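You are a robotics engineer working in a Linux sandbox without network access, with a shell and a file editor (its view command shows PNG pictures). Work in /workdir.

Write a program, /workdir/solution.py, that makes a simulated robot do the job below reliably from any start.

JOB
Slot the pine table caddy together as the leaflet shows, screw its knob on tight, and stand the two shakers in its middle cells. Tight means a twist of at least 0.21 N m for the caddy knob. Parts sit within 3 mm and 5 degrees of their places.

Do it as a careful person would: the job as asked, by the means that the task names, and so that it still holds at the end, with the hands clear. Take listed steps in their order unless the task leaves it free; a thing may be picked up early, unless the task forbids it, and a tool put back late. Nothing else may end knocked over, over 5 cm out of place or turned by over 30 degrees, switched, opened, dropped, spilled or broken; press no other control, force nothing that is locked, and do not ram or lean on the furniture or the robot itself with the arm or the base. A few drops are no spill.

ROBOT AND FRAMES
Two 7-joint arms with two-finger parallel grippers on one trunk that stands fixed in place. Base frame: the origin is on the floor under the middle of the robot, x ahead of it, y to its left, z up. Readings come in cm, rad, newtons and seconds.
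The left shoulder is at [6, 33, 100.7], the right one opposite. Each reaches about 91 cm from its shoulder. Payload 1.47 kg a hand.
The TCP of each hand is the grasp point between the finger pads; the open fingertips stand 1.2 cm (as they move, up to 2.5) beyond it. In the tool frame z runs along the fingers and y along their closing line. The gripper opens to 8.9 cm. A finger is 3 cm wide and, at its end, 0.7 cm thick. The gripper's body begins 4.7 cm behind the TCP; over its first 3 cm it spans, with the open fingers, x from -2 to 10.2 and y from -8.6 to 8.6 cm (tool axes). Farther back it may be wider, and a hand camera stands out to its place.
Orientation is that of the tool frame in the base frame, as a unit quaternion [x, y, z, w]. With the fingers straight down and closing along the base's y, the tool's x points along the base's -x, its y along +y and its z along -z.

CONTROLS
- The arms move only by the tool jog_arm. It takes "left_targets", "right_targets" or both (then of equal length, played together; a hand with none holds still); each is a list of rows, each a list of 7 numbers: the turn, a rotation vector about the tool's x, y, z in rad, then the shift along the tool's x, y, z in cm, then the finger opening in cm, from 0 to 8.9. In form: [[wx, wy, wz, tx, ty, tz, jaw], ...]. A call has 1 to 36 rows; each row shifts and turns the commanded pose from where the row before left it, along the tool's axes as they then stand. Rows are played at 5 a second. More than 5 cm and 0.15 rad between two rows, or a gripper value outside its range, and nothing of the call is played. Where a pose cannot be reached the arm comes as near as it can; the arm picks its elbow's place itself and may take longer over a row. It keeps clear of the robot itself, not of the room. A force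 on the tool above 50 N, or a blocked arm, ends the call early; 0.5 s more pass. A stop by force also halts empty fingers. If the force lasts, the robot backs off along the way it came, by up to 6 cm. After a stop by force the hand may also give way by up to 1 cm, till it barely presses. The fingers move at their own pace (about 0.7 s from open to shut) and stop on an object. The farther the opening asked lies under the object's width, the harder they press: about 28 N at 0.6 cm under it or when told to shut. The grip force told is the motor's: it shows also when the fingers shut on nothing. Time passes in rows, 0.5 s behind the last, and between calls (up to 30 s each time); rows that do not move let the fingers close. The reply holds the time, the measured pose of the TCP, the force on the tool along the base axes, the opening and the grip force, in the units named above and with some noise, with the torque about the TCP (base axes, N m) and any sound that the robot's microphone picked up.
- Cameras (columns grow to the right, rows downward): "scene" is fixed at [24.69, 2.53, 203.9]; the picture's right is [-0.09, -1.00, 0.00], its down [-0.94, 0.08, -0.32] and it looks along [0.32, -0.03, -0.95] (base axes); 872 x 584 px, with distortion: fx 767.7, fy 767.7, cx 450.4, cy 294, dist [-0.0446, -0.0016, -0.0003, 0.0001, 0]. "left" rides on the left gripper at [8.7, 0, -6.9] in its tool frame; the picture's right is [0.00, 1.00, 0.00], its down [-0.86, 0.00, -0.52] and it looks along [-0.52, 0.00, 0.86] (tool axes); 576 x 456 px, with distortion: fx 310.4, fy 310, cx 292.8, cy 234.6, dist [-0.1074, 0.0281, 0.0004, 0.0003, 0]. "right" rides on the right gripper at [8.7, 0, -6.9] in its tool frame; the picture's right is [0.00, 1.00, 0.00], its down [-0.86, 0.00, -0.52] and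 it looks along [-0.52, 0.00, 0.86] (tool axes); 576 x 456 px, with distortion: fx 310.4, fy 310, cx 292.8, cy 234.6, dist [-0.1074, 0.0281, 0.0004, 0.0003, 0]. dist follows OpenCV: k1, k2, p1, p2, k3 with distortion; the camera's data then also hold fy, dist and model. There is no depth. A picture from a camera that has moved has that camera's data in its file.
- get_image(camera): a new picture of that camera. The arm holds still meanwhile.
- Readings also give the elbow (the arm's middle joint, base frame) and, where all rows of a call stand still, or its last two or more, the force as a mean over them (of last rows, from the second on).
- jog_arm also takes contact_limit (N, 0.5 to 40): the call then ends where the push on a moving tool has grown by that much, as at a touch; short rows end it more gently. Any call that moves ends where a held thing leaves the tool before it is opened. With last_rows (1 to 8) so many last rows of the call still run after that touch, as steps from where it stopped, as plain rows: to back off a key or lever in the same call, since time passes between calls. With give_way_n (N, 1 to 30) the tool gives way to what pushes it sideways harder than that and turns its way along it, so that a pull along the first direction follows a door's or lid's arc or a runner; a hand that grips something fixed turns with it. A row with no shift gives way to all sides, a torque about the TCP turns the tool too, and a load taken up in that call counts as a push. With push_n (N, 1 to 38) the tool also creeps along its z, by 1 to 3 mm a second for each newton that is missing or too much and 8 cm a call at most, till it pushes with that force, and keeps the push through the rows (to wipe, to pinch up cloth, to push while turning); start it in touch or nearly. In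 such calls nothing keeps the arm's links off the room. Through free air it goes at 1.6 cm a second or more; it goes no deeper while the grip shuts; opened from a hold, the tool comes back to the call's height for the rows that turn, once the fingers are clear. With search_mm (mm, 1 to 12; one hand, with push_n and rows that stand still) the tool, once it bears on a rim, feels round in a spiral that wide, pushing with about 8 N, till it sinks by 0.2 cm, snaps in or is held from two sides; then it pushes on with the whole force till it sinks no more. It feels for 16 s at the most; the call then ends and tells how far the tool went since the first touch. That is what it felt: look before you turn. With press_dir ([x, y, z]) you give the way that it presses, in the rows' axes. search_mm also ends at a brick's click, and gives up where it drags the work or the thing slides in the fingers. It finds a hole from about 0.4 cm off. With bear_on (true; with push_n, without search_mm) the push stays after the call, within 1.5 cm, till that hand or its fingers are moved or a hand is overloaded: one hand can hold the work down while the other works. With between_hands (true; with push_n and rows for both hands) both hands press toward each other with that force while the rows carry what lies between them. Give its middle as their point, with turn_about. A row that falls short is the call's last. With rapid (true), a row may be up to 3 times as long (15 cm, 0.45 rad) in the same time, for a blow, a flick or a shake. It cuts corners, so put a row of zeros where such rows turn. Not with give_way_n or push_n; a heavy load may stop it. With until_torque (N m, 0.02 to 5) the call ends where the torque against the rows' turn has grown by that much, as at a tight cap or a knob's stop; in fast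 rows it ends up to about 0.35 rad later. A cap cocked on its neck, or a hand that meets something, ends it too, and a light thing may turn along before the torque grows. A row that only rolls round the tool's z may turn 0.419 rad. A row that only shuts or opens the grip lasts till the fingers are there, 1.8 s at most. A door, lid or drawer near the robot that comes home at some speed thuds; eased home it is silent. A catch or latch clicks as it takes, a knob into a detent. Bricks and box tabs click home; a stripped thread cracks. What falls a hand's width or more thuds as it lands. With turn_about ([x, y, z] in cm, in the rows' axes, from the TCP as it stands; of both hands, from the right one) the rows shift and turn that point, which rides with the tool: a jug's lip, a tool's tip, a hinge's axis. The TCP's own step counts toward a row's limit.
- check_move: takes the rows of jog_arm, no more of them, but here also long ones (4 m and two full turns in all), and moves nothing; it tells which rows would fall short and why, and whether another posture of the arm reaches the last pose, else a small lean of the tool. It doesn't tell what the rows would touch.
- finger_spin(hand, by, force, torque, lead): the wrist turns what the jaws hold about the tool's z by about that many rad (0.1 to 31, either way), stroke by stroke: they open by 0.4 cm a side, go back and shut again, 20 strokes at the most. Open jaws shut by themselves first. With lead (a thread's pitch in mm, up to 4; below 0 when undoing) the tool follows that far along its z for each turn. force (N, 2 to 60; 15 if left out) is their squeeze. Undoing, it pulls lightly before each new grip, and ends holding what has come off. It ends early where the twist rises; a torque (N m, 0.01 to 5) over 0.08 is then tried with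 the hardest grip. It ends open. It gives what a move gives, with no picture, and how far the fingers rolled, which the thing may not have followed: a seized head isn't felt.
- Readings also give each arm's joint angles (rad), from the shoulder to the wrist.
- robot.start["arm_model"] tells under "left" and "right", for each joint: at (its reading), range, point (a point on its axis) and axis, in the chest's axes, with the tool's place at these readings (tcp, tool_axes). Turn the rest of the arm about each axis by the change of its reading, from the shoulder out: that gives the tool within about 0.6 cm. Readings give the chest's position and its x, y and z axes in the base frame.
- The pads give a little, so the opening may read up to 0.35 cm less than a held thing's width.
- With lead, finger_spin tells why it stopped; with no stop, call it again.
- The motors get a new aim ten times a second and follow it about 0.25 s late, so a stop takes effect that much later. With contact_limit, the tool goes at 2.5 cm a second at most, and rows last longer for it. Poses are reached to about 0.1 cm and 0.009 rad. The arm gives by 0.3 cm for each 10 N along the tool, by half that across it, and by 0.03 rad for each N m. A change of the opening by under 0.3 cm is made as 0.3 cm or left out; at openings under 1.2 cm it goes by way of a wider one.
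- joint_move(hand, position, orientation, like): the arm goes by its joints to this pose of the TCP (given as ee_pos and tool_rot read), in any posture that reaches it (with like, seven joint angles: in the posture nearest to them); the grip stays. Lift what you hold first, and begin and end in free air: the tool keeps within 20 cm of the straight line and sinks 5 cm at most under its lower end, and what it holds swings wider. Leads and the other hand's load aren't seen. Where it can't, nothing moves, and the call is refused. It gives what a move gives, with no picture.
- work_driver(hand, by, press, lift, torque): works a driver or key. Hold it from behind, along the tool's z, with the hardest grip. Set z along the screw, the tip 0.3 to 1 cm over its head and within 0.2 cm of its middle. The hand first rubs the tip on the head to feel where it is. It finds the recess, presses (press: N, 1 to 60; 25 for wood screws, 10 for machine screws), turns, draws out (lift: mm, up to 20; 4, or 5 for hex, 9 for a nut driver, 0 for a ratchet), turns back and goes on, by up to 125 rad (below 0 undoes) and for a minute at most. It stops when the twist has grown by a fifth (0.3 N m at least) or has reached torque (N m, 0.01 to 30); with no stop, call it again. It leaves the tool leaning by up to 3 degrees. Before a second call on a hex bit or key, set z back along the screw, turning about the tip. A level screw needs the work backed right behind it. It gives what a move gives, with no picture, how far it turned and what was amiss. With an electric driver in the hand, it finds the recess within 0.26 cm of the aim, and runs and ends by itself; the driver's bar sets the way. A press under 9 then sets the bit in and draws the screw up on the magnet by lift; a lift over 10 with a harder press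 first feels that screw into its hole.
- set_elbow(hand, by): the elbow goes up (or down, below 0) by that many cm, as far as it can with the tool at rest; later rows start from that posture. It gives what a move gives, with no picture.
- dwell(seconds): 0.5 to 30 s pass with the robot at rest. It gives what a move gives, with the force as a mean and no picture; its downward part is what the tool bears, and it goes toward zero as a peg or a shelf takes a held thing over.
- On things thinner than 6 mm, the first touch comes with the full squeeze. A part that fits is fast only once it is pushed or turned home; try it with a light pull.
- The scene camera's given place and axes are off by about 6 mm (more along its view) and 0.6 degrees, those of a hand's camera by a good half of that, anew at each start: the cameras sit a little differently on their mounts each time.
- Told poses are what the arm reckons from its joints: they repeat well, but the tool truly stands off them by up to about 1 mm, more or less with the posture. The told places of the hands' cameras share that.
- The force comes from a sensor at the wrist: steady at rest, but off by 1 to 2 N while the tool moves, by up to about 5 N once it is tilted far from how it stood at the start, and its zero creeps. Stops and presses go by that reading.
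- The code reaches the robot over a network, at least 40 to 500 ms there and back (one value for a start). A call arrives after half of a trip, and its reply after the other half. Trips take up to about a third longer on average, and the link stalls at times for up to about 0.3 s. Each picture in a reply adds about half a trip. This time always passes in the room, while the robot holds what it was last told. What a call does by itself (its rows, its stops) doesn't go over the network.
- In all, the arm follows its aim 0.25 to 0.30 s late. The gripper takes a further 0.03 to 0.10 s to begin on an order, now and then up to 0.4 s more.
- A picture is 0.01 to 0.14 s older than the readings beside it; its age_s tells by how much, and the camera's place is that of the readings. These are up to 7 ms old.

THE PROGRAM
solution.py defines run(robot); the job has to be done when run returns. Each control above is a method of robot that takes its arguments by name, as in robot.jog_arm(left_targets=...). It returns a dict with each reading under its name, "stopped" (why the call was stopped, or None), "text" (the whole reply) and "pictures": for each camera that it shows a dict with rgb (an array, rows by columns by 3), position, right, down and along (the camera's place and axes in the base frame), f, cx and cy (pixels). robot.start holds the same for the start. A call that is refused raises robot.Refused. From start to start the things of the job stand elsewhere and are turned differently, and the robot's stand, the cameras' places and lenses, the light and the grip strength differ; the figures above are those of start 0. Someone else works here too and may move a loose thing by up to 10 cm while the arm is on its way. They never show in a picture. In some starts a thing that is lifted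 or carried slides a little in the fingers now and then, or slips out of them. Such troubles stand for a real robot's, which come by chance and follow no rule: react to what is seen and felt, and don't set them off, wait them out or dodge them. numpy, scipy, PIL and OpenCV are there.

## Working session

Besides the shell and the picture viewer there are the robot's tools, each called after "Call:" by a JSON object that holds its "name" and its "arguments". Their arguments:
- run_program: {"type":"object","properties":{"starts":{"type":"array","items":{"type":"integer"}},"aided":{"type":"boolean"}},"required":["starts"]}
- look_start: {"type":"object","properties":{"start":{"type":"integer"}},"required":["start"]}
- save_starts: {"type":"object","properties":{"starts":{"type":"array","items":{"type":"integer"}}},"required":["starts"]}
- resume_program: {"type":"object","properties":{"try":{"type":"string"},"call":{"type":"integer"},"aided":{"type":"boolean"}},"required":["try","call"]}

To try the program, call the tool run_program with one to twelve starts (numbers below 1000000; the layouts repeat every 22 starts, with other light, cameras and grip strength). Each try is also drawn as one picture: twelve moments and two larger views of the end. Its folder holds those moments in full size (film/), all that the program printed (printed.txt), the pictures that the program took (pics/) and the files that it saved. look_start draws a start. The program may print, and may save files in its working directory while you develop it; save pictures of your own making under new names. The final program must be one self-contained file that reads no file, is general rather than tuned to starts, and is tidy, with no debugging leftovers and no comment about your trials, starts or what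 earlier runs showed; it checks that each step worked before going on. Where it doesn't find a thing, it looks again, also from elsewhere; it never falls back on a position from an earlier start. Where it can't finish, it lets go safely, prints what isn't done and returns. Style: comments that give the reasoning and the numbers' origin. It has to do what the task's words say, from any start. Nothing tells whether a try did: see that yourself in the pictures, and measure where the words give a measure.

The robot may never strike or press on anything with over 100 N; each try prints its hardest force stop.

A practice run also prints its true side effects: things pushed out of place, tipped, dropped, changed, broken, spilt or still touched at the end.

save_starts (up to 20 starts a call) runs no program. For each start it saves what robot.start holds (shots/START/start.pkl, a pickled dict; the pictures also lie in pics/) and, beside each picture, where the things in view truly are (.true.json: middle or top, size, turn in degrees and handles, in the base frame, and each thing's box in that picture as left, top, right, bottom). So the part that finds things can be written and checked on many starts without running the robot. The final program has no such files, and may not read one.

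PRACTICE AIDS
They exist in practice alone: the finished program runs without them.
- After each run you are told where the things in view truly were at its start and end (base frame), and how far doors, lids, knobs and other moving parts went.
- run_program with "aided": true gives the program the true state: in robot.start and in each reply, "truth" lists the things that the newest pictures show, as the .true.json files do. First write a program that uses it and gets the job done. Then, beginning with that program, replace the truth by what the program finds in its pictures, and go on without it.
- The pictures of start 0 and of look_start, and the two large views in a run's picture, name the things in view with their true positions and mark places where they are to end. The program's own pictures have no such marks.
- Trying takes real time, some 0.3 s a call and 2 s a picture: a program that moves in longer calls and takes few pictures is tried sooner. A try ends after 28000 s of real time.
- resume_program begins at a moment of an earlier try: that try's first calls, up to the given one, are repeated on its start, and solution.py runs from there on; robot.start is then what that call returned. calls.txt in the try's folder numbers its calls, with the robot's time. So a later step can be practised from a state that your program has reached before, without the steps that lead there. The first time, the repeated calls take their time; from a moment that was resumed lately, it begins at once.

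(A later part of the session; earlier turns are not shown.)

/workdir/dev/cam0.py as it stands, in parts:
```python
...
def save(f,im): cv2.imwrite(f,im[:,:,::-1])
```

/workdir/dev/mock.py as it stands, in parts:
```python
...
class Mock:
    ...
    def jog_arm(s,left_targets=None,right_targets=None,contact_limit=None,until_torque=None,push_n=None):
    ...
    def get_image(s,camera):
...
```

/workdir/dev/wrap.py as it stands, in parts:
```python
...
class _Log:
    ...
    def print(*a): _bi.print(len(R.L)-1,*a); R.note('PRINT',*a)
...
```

View /workdir/runs/030_start176/film.png

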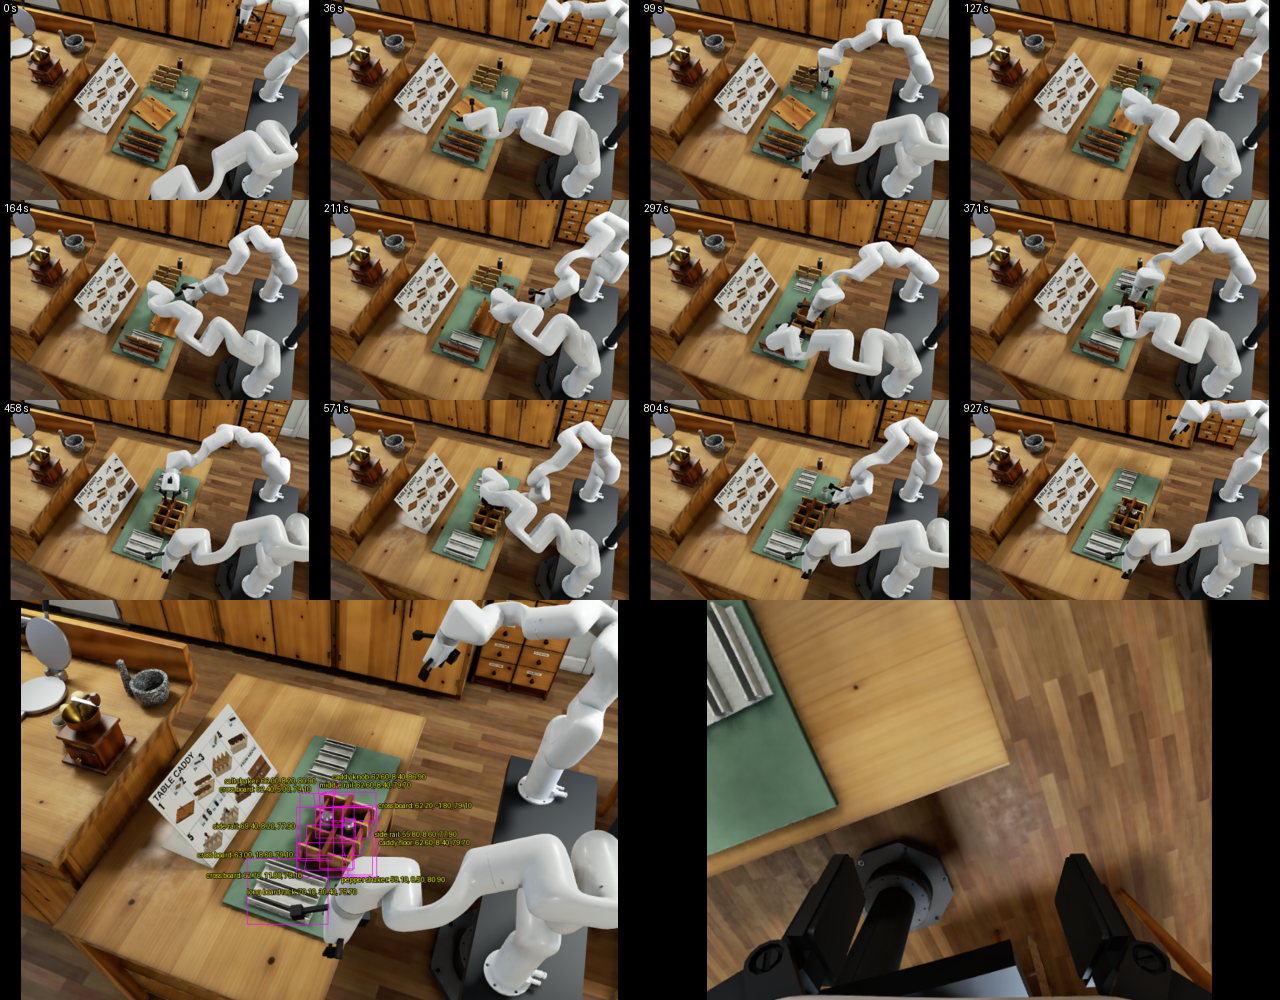

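View /workdir/runs/030_start171/film.png

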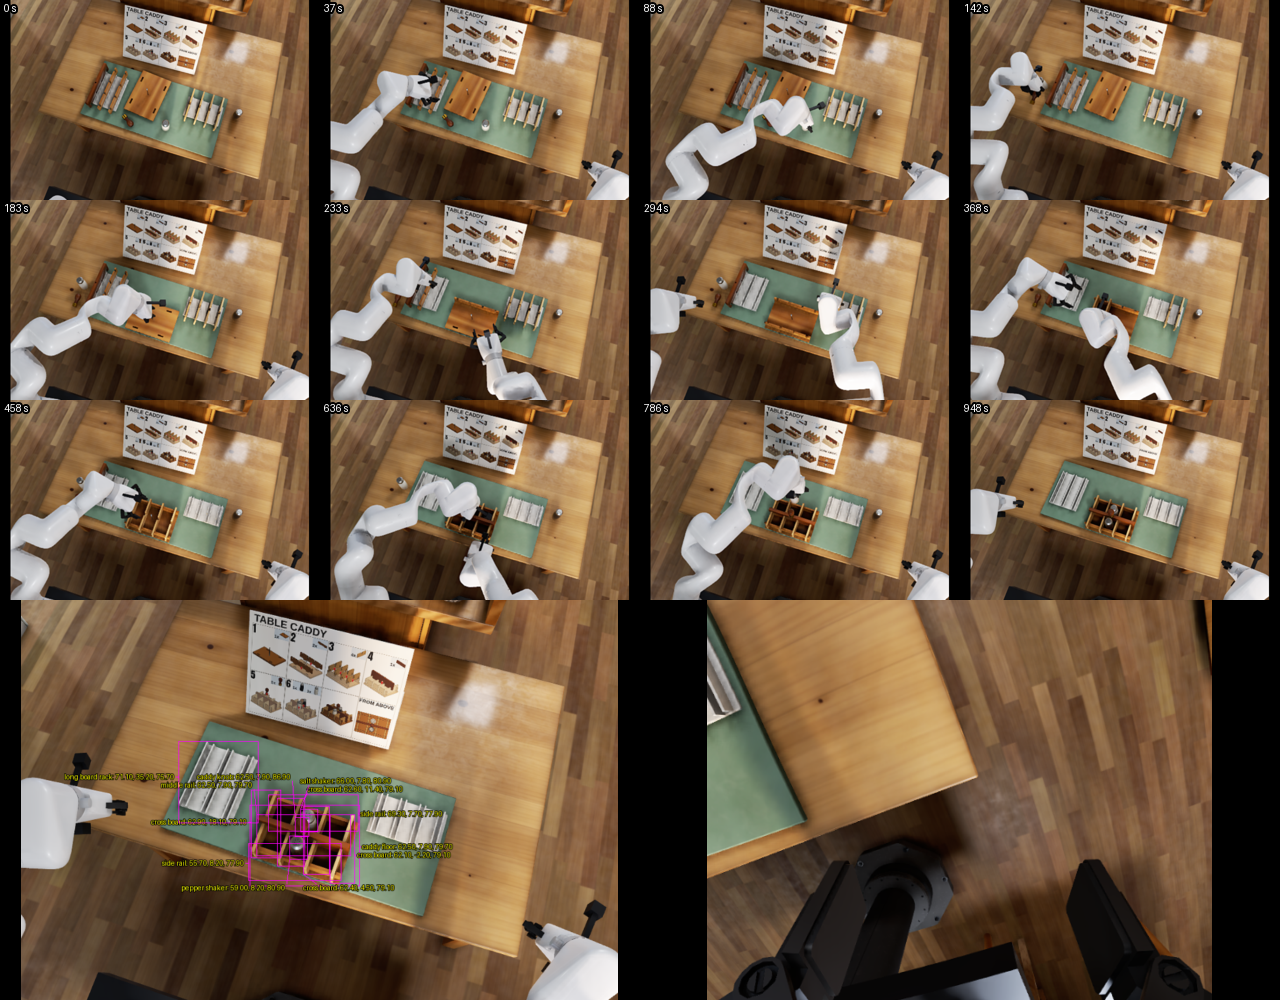

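```bash
cd /workdir; head -3 runs/030_start176/calls.txt | cut -c1-250; grep -n -i "torque" runs/030_start176/calls.txt | cut -c1-260; grep -n "^TIGHT" solution.py; grep -n "def stroke" -A22 solution.py; for n in 171 172 173 174 175 177 178 179 180 181 191; do echo == $n; grep -i "torque" runs/030_start$n/calls.txt | tail -2 | cut -c1-220; done; cmp solution.py runs/030_start191/solution.py && echo same
```

```text
1 3.4 s joint_move
2 6.6 s joint_move
3 6.8 s get_image
2714:TIGHT = 0.3         # N m: well over the 0.21 asked for, and under the 0.44 at which the pads slip
2970:    def stroke(self, arm, start, angle, step, **options):
2971-        """Grip the knob, turn it by an angle, let go and turn back; returns (turned, stopped)."""
2972-        arm.set_jaw(0)
2973-        if not 2.6 < arm.gap < 3.4:
2974-            self.lose(self.scene.knob)
2975-            raise Trouble("the knob isn't between the fingers")
2976-        count, before = int(np.ceil(abs(angle) / step)), arm.twist(arm.tool)
2977-        row = vec(0, 0, 1, 0, 0, PITCH / (2 * np.pi)) * angle / count
2978-        stopped = arm.play([row] * count, **options)
2979-        turned = before - arm.twist(arm.tool)
2980-        arm.set_jaw(4.5)
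2981-        back = arm.twist(arm.tool) - arm.twist(start)
2982-        count = int(np.ceil(abs(back) / 0.38)) or 1
2983-        arm.play([vec(0, 0, back / count, 0, 0, 0)] * count + [np.zeros(6)])
2984-        # The hand may have given way; put it over the post again, at the height it has come to.
2985-        start = Frame(np.r_[start.t[:2], arm.tool.t[2]], start.R)
2986-        if not arm.at(start, 0.08, DEG):
2987-            arm.go(start)
2988-        return turned, "torque" in stopped
2989-
2990-    def tighten_knob(self):
2991-        scene, knob = self.scene, self.scene.knob
2992-        if not knob.home:
== 171
== 172
== 173
== 174
== 175
== 177
== 178
== 179
== 180
== 181
== 191
same
```

```bash
cd /workdir; sed -n 255,375p runs/030_start176/calls.txt | cut -c1-120 | paste - - - | column -t -s$'\t'; ls runs/030_start176/pics | tail -50 | tr '\n' ' '
```

```text
(no output)
```

```bash
cd /workdir; sed -n 273,425p runs/030_start176/calls.txt | cut -c1-60 | paste - - - - ; python - <<'E'
from PIL import Image
ims=[Image.open(f'/workdir/runs/030_start176/pics/{n}.png') for n in ('273_left','359_left','369_left','406_left')]
w,h=ims[0].size; M=Image.new('RGB',(2*w,2*h))
for i,m in enumerate(ims): M.paste(m,((i%2)*w,(i//2)*h))
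M.save('/tmp/k176.png')
E
```

```text
273 586.3 s jog_arm	274 589.3 s jog_arm	275 590.5 s jog_arm	276 593.5 s jog_arm
277 594.9 s jog_arm	278 597.9 s jog_arm	279 599.0 s jog_arm	280 602.0 s jog_arm
281 603.7 s jog_arm	282 605.9 s jog_arm	283 607.0 s jog_arm	284 609.1 s jog_arm
285 610.8 s jog_arm	286 616.6 s jog_arm	287 617.8 s jog_arm	288 619.5 s jog_arm
289 620.8 s jog_arm	290 626.5 s jog_arm	291 627.7 s jog_arm	292 629.5 s jog_arm
293 631.0 s jog_arm	294 637.2 s jog_arm	295 638.4 s jog_arm	296 640.1 s jog_arm
297 641.5 s jog_arm	298 645.0 s jog_arm	299 646.1 s jog_arm	300 647.7 s jog_arm
301 648.9 s jog_arm	302 650.1 s jog_arm	303 657.1 s jog_arm	304 658.2 s jog_arm
305 660.0 s jog_arm	306 661.2 s jog_arm	307 662.4 s jog_arm	308 669.0 s jog_arm
309 670.1 s jog_arm	310 671.9 s jog_arm	311 674.3 s jog_arm	312 675.5 s jog_arm
313 677.8 s jog_arm	314 679.4 s jog_arm	315 683.6 s jog_arm	316 683.8 s get_image
317 686.6 s jog_arm	318 686.8 s get_image	319 690.5 s jog_arm	320 693.1 s jog_arm
321 693.3 s get_image	322 695.5 s jog_arm	323 698.9 s jog_arm	324 700.3 s jog_arm
325 704.0 s jog_arm	326 704.2 s get_image	327 706.3 s jog_arm	328 708.9 s jog_arm
329 710.3 s jog_arm	330 713.7 s jog_arm	331 714.9 s jog_arm	332 717.8 s jog_arm
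333 719.6 s jog_arm	334 724.5 s jog_arm	335 725.7 s jog_arm	336 728.7 s jog_arm
337 730.1 s jog_arm	338 731.2 s jog_arm	339 732.4 s jog_arm	340 733.6 s jog_arm
341 735.0 s jog_arm	342 741.1 s jog_arm	343 742.3 s jog_arm	344 744.1 s jog_arm
345 745.5 s jog_arm	346 752.1 s jog_arm	347 753.2 s jog_arm	348 755.0 s jog_arm
349 756.2 s jog_arm	350 762.4 s jog_arm	351 763.6 s jog_arm	352 765.4 s jog_arm
353 767.1 s jog_arm	354 768.9 s jog_arm	355 770.0 s jog_arm	356 771.2 s jog_arm
357 773.6 s jog_arm	358 775.0 s jog_arm	359 777.8 s jog_arm	360 779.3 s jog_arm
361 779.6 s get_image	362 780.0 s get_image	363 803.5 s jog_arm	364 805.5 s jog_arm
365 808.3 s joint_move	366 809.5 s jog_arm	367 813.8 s jog_arm	368 814.0 s get_image
369 816.0 s jog_arm	370 819.4 s jog_arm	371 820.8 s jog_arm	372 822.6 s jog_arm
373 826.8 s jog_arm	374 828.6 s jog_arm	375 832.3 s jog_arm	376 832.5 s get_image
377 832.9 s get_image	378 836.1 s jog_arm	379 836.3 s get_image	380 836.7 s get_image
381 840.8 s jog_arm	382 842.0 s jog_arm	383 847.0 s jog_arm	384 848.2 s jog_arm
385 850.2 s jog_arm	386 853.2 s jog_arm	387 854.6 s jog_arm	388 854.8 s get_image
389 855.2 s get_image	390 864.0 s jog_arm	391 868.3 s jog_arm	392 870.9 s jog_arm
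393 871.1 s get_image	394 872.9 s jog_arm	395 876.5 s jog_arm	396 877.9 s jog_arm
397 879.8 s jog_arm	398 885.7 s jog_arm	399 886.9 s jog_arm	400 888.5 s jog_arm
401 891.0 s joint_move	402 893.0 s jog_arm	403 893.3 s get_image	404 893.6 s get_image
405 898.4 s jog_arm	406 898.6 s get_image	407 899.0 s get_image	408 905.3 s jog_arm
409 906.5 s jog_arm	410 908.5 s jog_arm	411 911.7 s jog_arm	412 913.1 s jog_arm
413 913.3 s get_image	414 913.7 s get_image	415 919.3 s jog_arm	416 921.3 s jog_arm
417 921.5 s get_image	418 922.0 s get_image	419 926.1 s jog_arm	420 927.2 s jog_arm
```

View /tmp/k176.png

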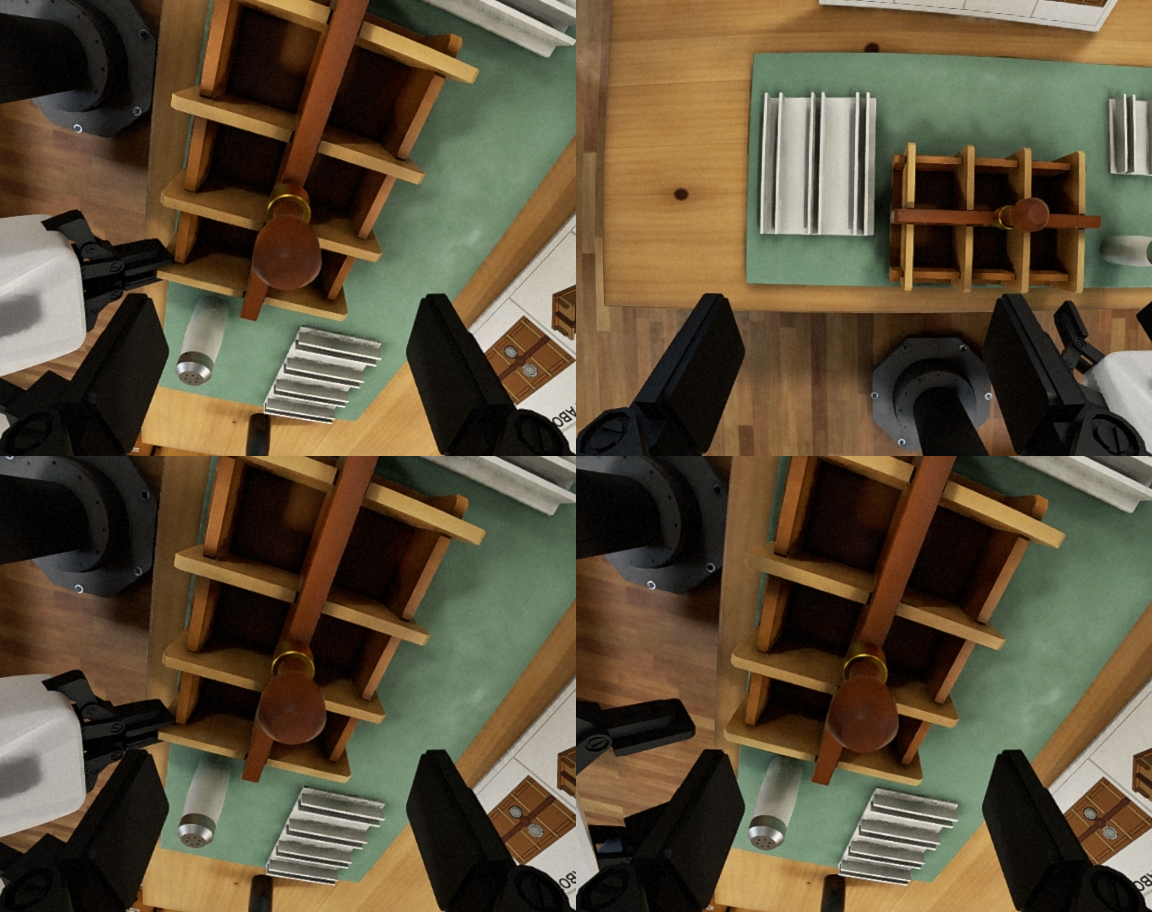

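```bash
cd /workdir; cp solution.py /tmp/final_030.py; cat > solution.py <<'E'
import numpy as np
from scipy.spatial.transform import Rotation
def run(robot):
    def knob():
        r = robot.get_image(camera="left")
        return [(t["name"], t.get("yaw"), t.get("centre")) for t in r.get("truth", []) if "knob" in t["name"] or "middle rail" in t["name"]]
    R = lambda r: Rotation.from_quat(r["left_tool_rot"])
    print("before", knob())
    for limit in (0.21, 0.25, 0.3, 0.35):
        a = robot.jog_arm(left_targets=[[0, 0, 0, 0, 0, 0, 0]] * 3)
        b = robot.jog_arm(left_targets=[[0, 0, 0.05, 0, 0, 0, 0]] * 16, until_torque=limit)
        turned = (R(a).inv() * R(b)).as_rotvec()[2]
        print(limit, "grip", a["left_gripper_force"], "gap", a["left_finger_gap"], "turned %.2f" % turned, b["stopped"], a["left_torque"], b["left_torque"])
        robot.jog_arm(left_targets=[[0, 0, 0, 0, 0, 0, 4.5]] * 3)
        robot.jog_arm(left_targets=[[0, 0, -turned / 3, 0, 0, 0, 4.5]] * 3)
        print("   ", knob())
E
```

```text
(no output)
```

Call:
{"name": "resume_program", "arguments": {"try": "030_start176", "call": 356, "aided": true}}

```text
start 176: the program ran to its end; ended at 810 s after 21 calls; force stops 0; side effects: caddy cross3 is still touched; picture: runs/031_start176/film.png
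truly, at the start (base frame, cm): caddy floor middle [73.5, 6.7, 79.7], turned -21.0 degrees; side rail middle [70.1, 30.4, 78.0], turned -1.0 degrees; side rail middle [70.0, 24.4, 78.0], turned -1.0 degrees; cross board middle [75.0, -13.1, 78.2], turned -1.0 degrees; cross board middle [74.9, -18.3, 78.2], turned -1.0 degrees; cross board middle [74.8, -23.5, 78.2], turned -1.0 degrees; cross board middle [74.7, -28.7, 78.2], turned -1.0 degrees; middle rail middle [70.2, 36.4, 78.8], turned -1.0 degrees; salt shaker middle [58.6, -11.6, 79.5], turned 143.0 degrees; pepper shaker middle [70.2, -37.5, 78.3], turned 163.0 degrees; caddy knob middle [52.9, 15.2, 75.5], turned 176.0 degrees
truly, at the end (base frame, cm): caddy floor middle [62.6, 8.4, 79.7], turned -92.0 degrees; side rail middle [55.8, 8.6, 77.9], turned -92.0 degrees; side rail middle [69.4, 8.1, 77.9], turned -92.0 degrees; cross board middle [63.0, 18.6, 79.1], turned -2.0 degrees; cross board middle [62.7, 11.8, 79.1], turned -2.0 degrees; cross board middle [62.4, 5.0, 79.1], turned -2.0 degrees; cross board middle [62.2, -1.8, 79.1], turned -2.0 degrees; middle rail middle [62.6, 8.4, 79.7], turned -92.0 degrees; salt shaker middle [58.6, -11.6, 79.5], turned 143.0 degrees; pepper shaker middle [70.2, -37.5, 78.3], turned 163.0 degrees; caddy knob middle [62.6, 8.4, 86.9], turned -111.0 degrees; green cutting board middle [69.7, 4.4, 74.1], turned -91.0 degrees; long board rack middle [70.1, 30.4, 75.7], turned -91.0 degrees; short board rack middle [74.8, -20.9, 75.7], turned -91.0 degrees; leaflet middle [102.6, 9.1, 86.8], turned -94.0 degrees
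before [('middle rail', -92.0, [62.6, 8.4, 79.7]), ('caddy knob', -110.0, [62.6, 8.4, 86.9])]
0.21 grip 20.1 gap 3.04 turned 0.21 stopped in row 5 (left hand): the torque grew by the amount asked; the commanded pose is now the measured one [-0.12, 0.02, 0.02] [-0.09, -0.05, -0.14]
    [('middle rail', -92.0, [62.6, 8.4, 79.7]), ('caddy knob', -110.0, [62.6, 8.4, 86.9])]
0.25 grip 20.3 gap 3.04 turned 0.24 stopped in row 6 (left hand): the torque grew by the amount asked; the commanded pose is now the measured one [-0.11, 0.01, 0.03] [-0.02, 0.02, -0.09]
    [('middle rail', -92.0, [62.6, 8.4, 79.7]), ('caddy knob', -110.0, [62.7, 8.4, 86.9])]
0.3 grip 20.1 gap 3.04 turned 0.79 None [0.02, 0.02, -0.01] [-0.02, -0.01, 0.21]
    [('middle rail', -93.0, [62.6, 8.4, 79.7]), ('caddy knob', -111.0, [62.7, 8.4, 86.9])]
0.35 grip 19.4 gap 3.04 turned 0.79 None [-0.1, 0.01, 0.05] [-0.04, 0.06, 0.2]
    [('middle rail', -92.0, [62.6, 8.4, 79.7]), ('caddy knob', -111.0, [62.6, 8.4, 86.9])]
```

```bash
cd /workdir; cp solution.py /tmp/probe_torque.py; cp /tmp/final_030.py solution.py; cmp solution.py runs/030_start191/solution.py && echo restored
```

```text
restored
```

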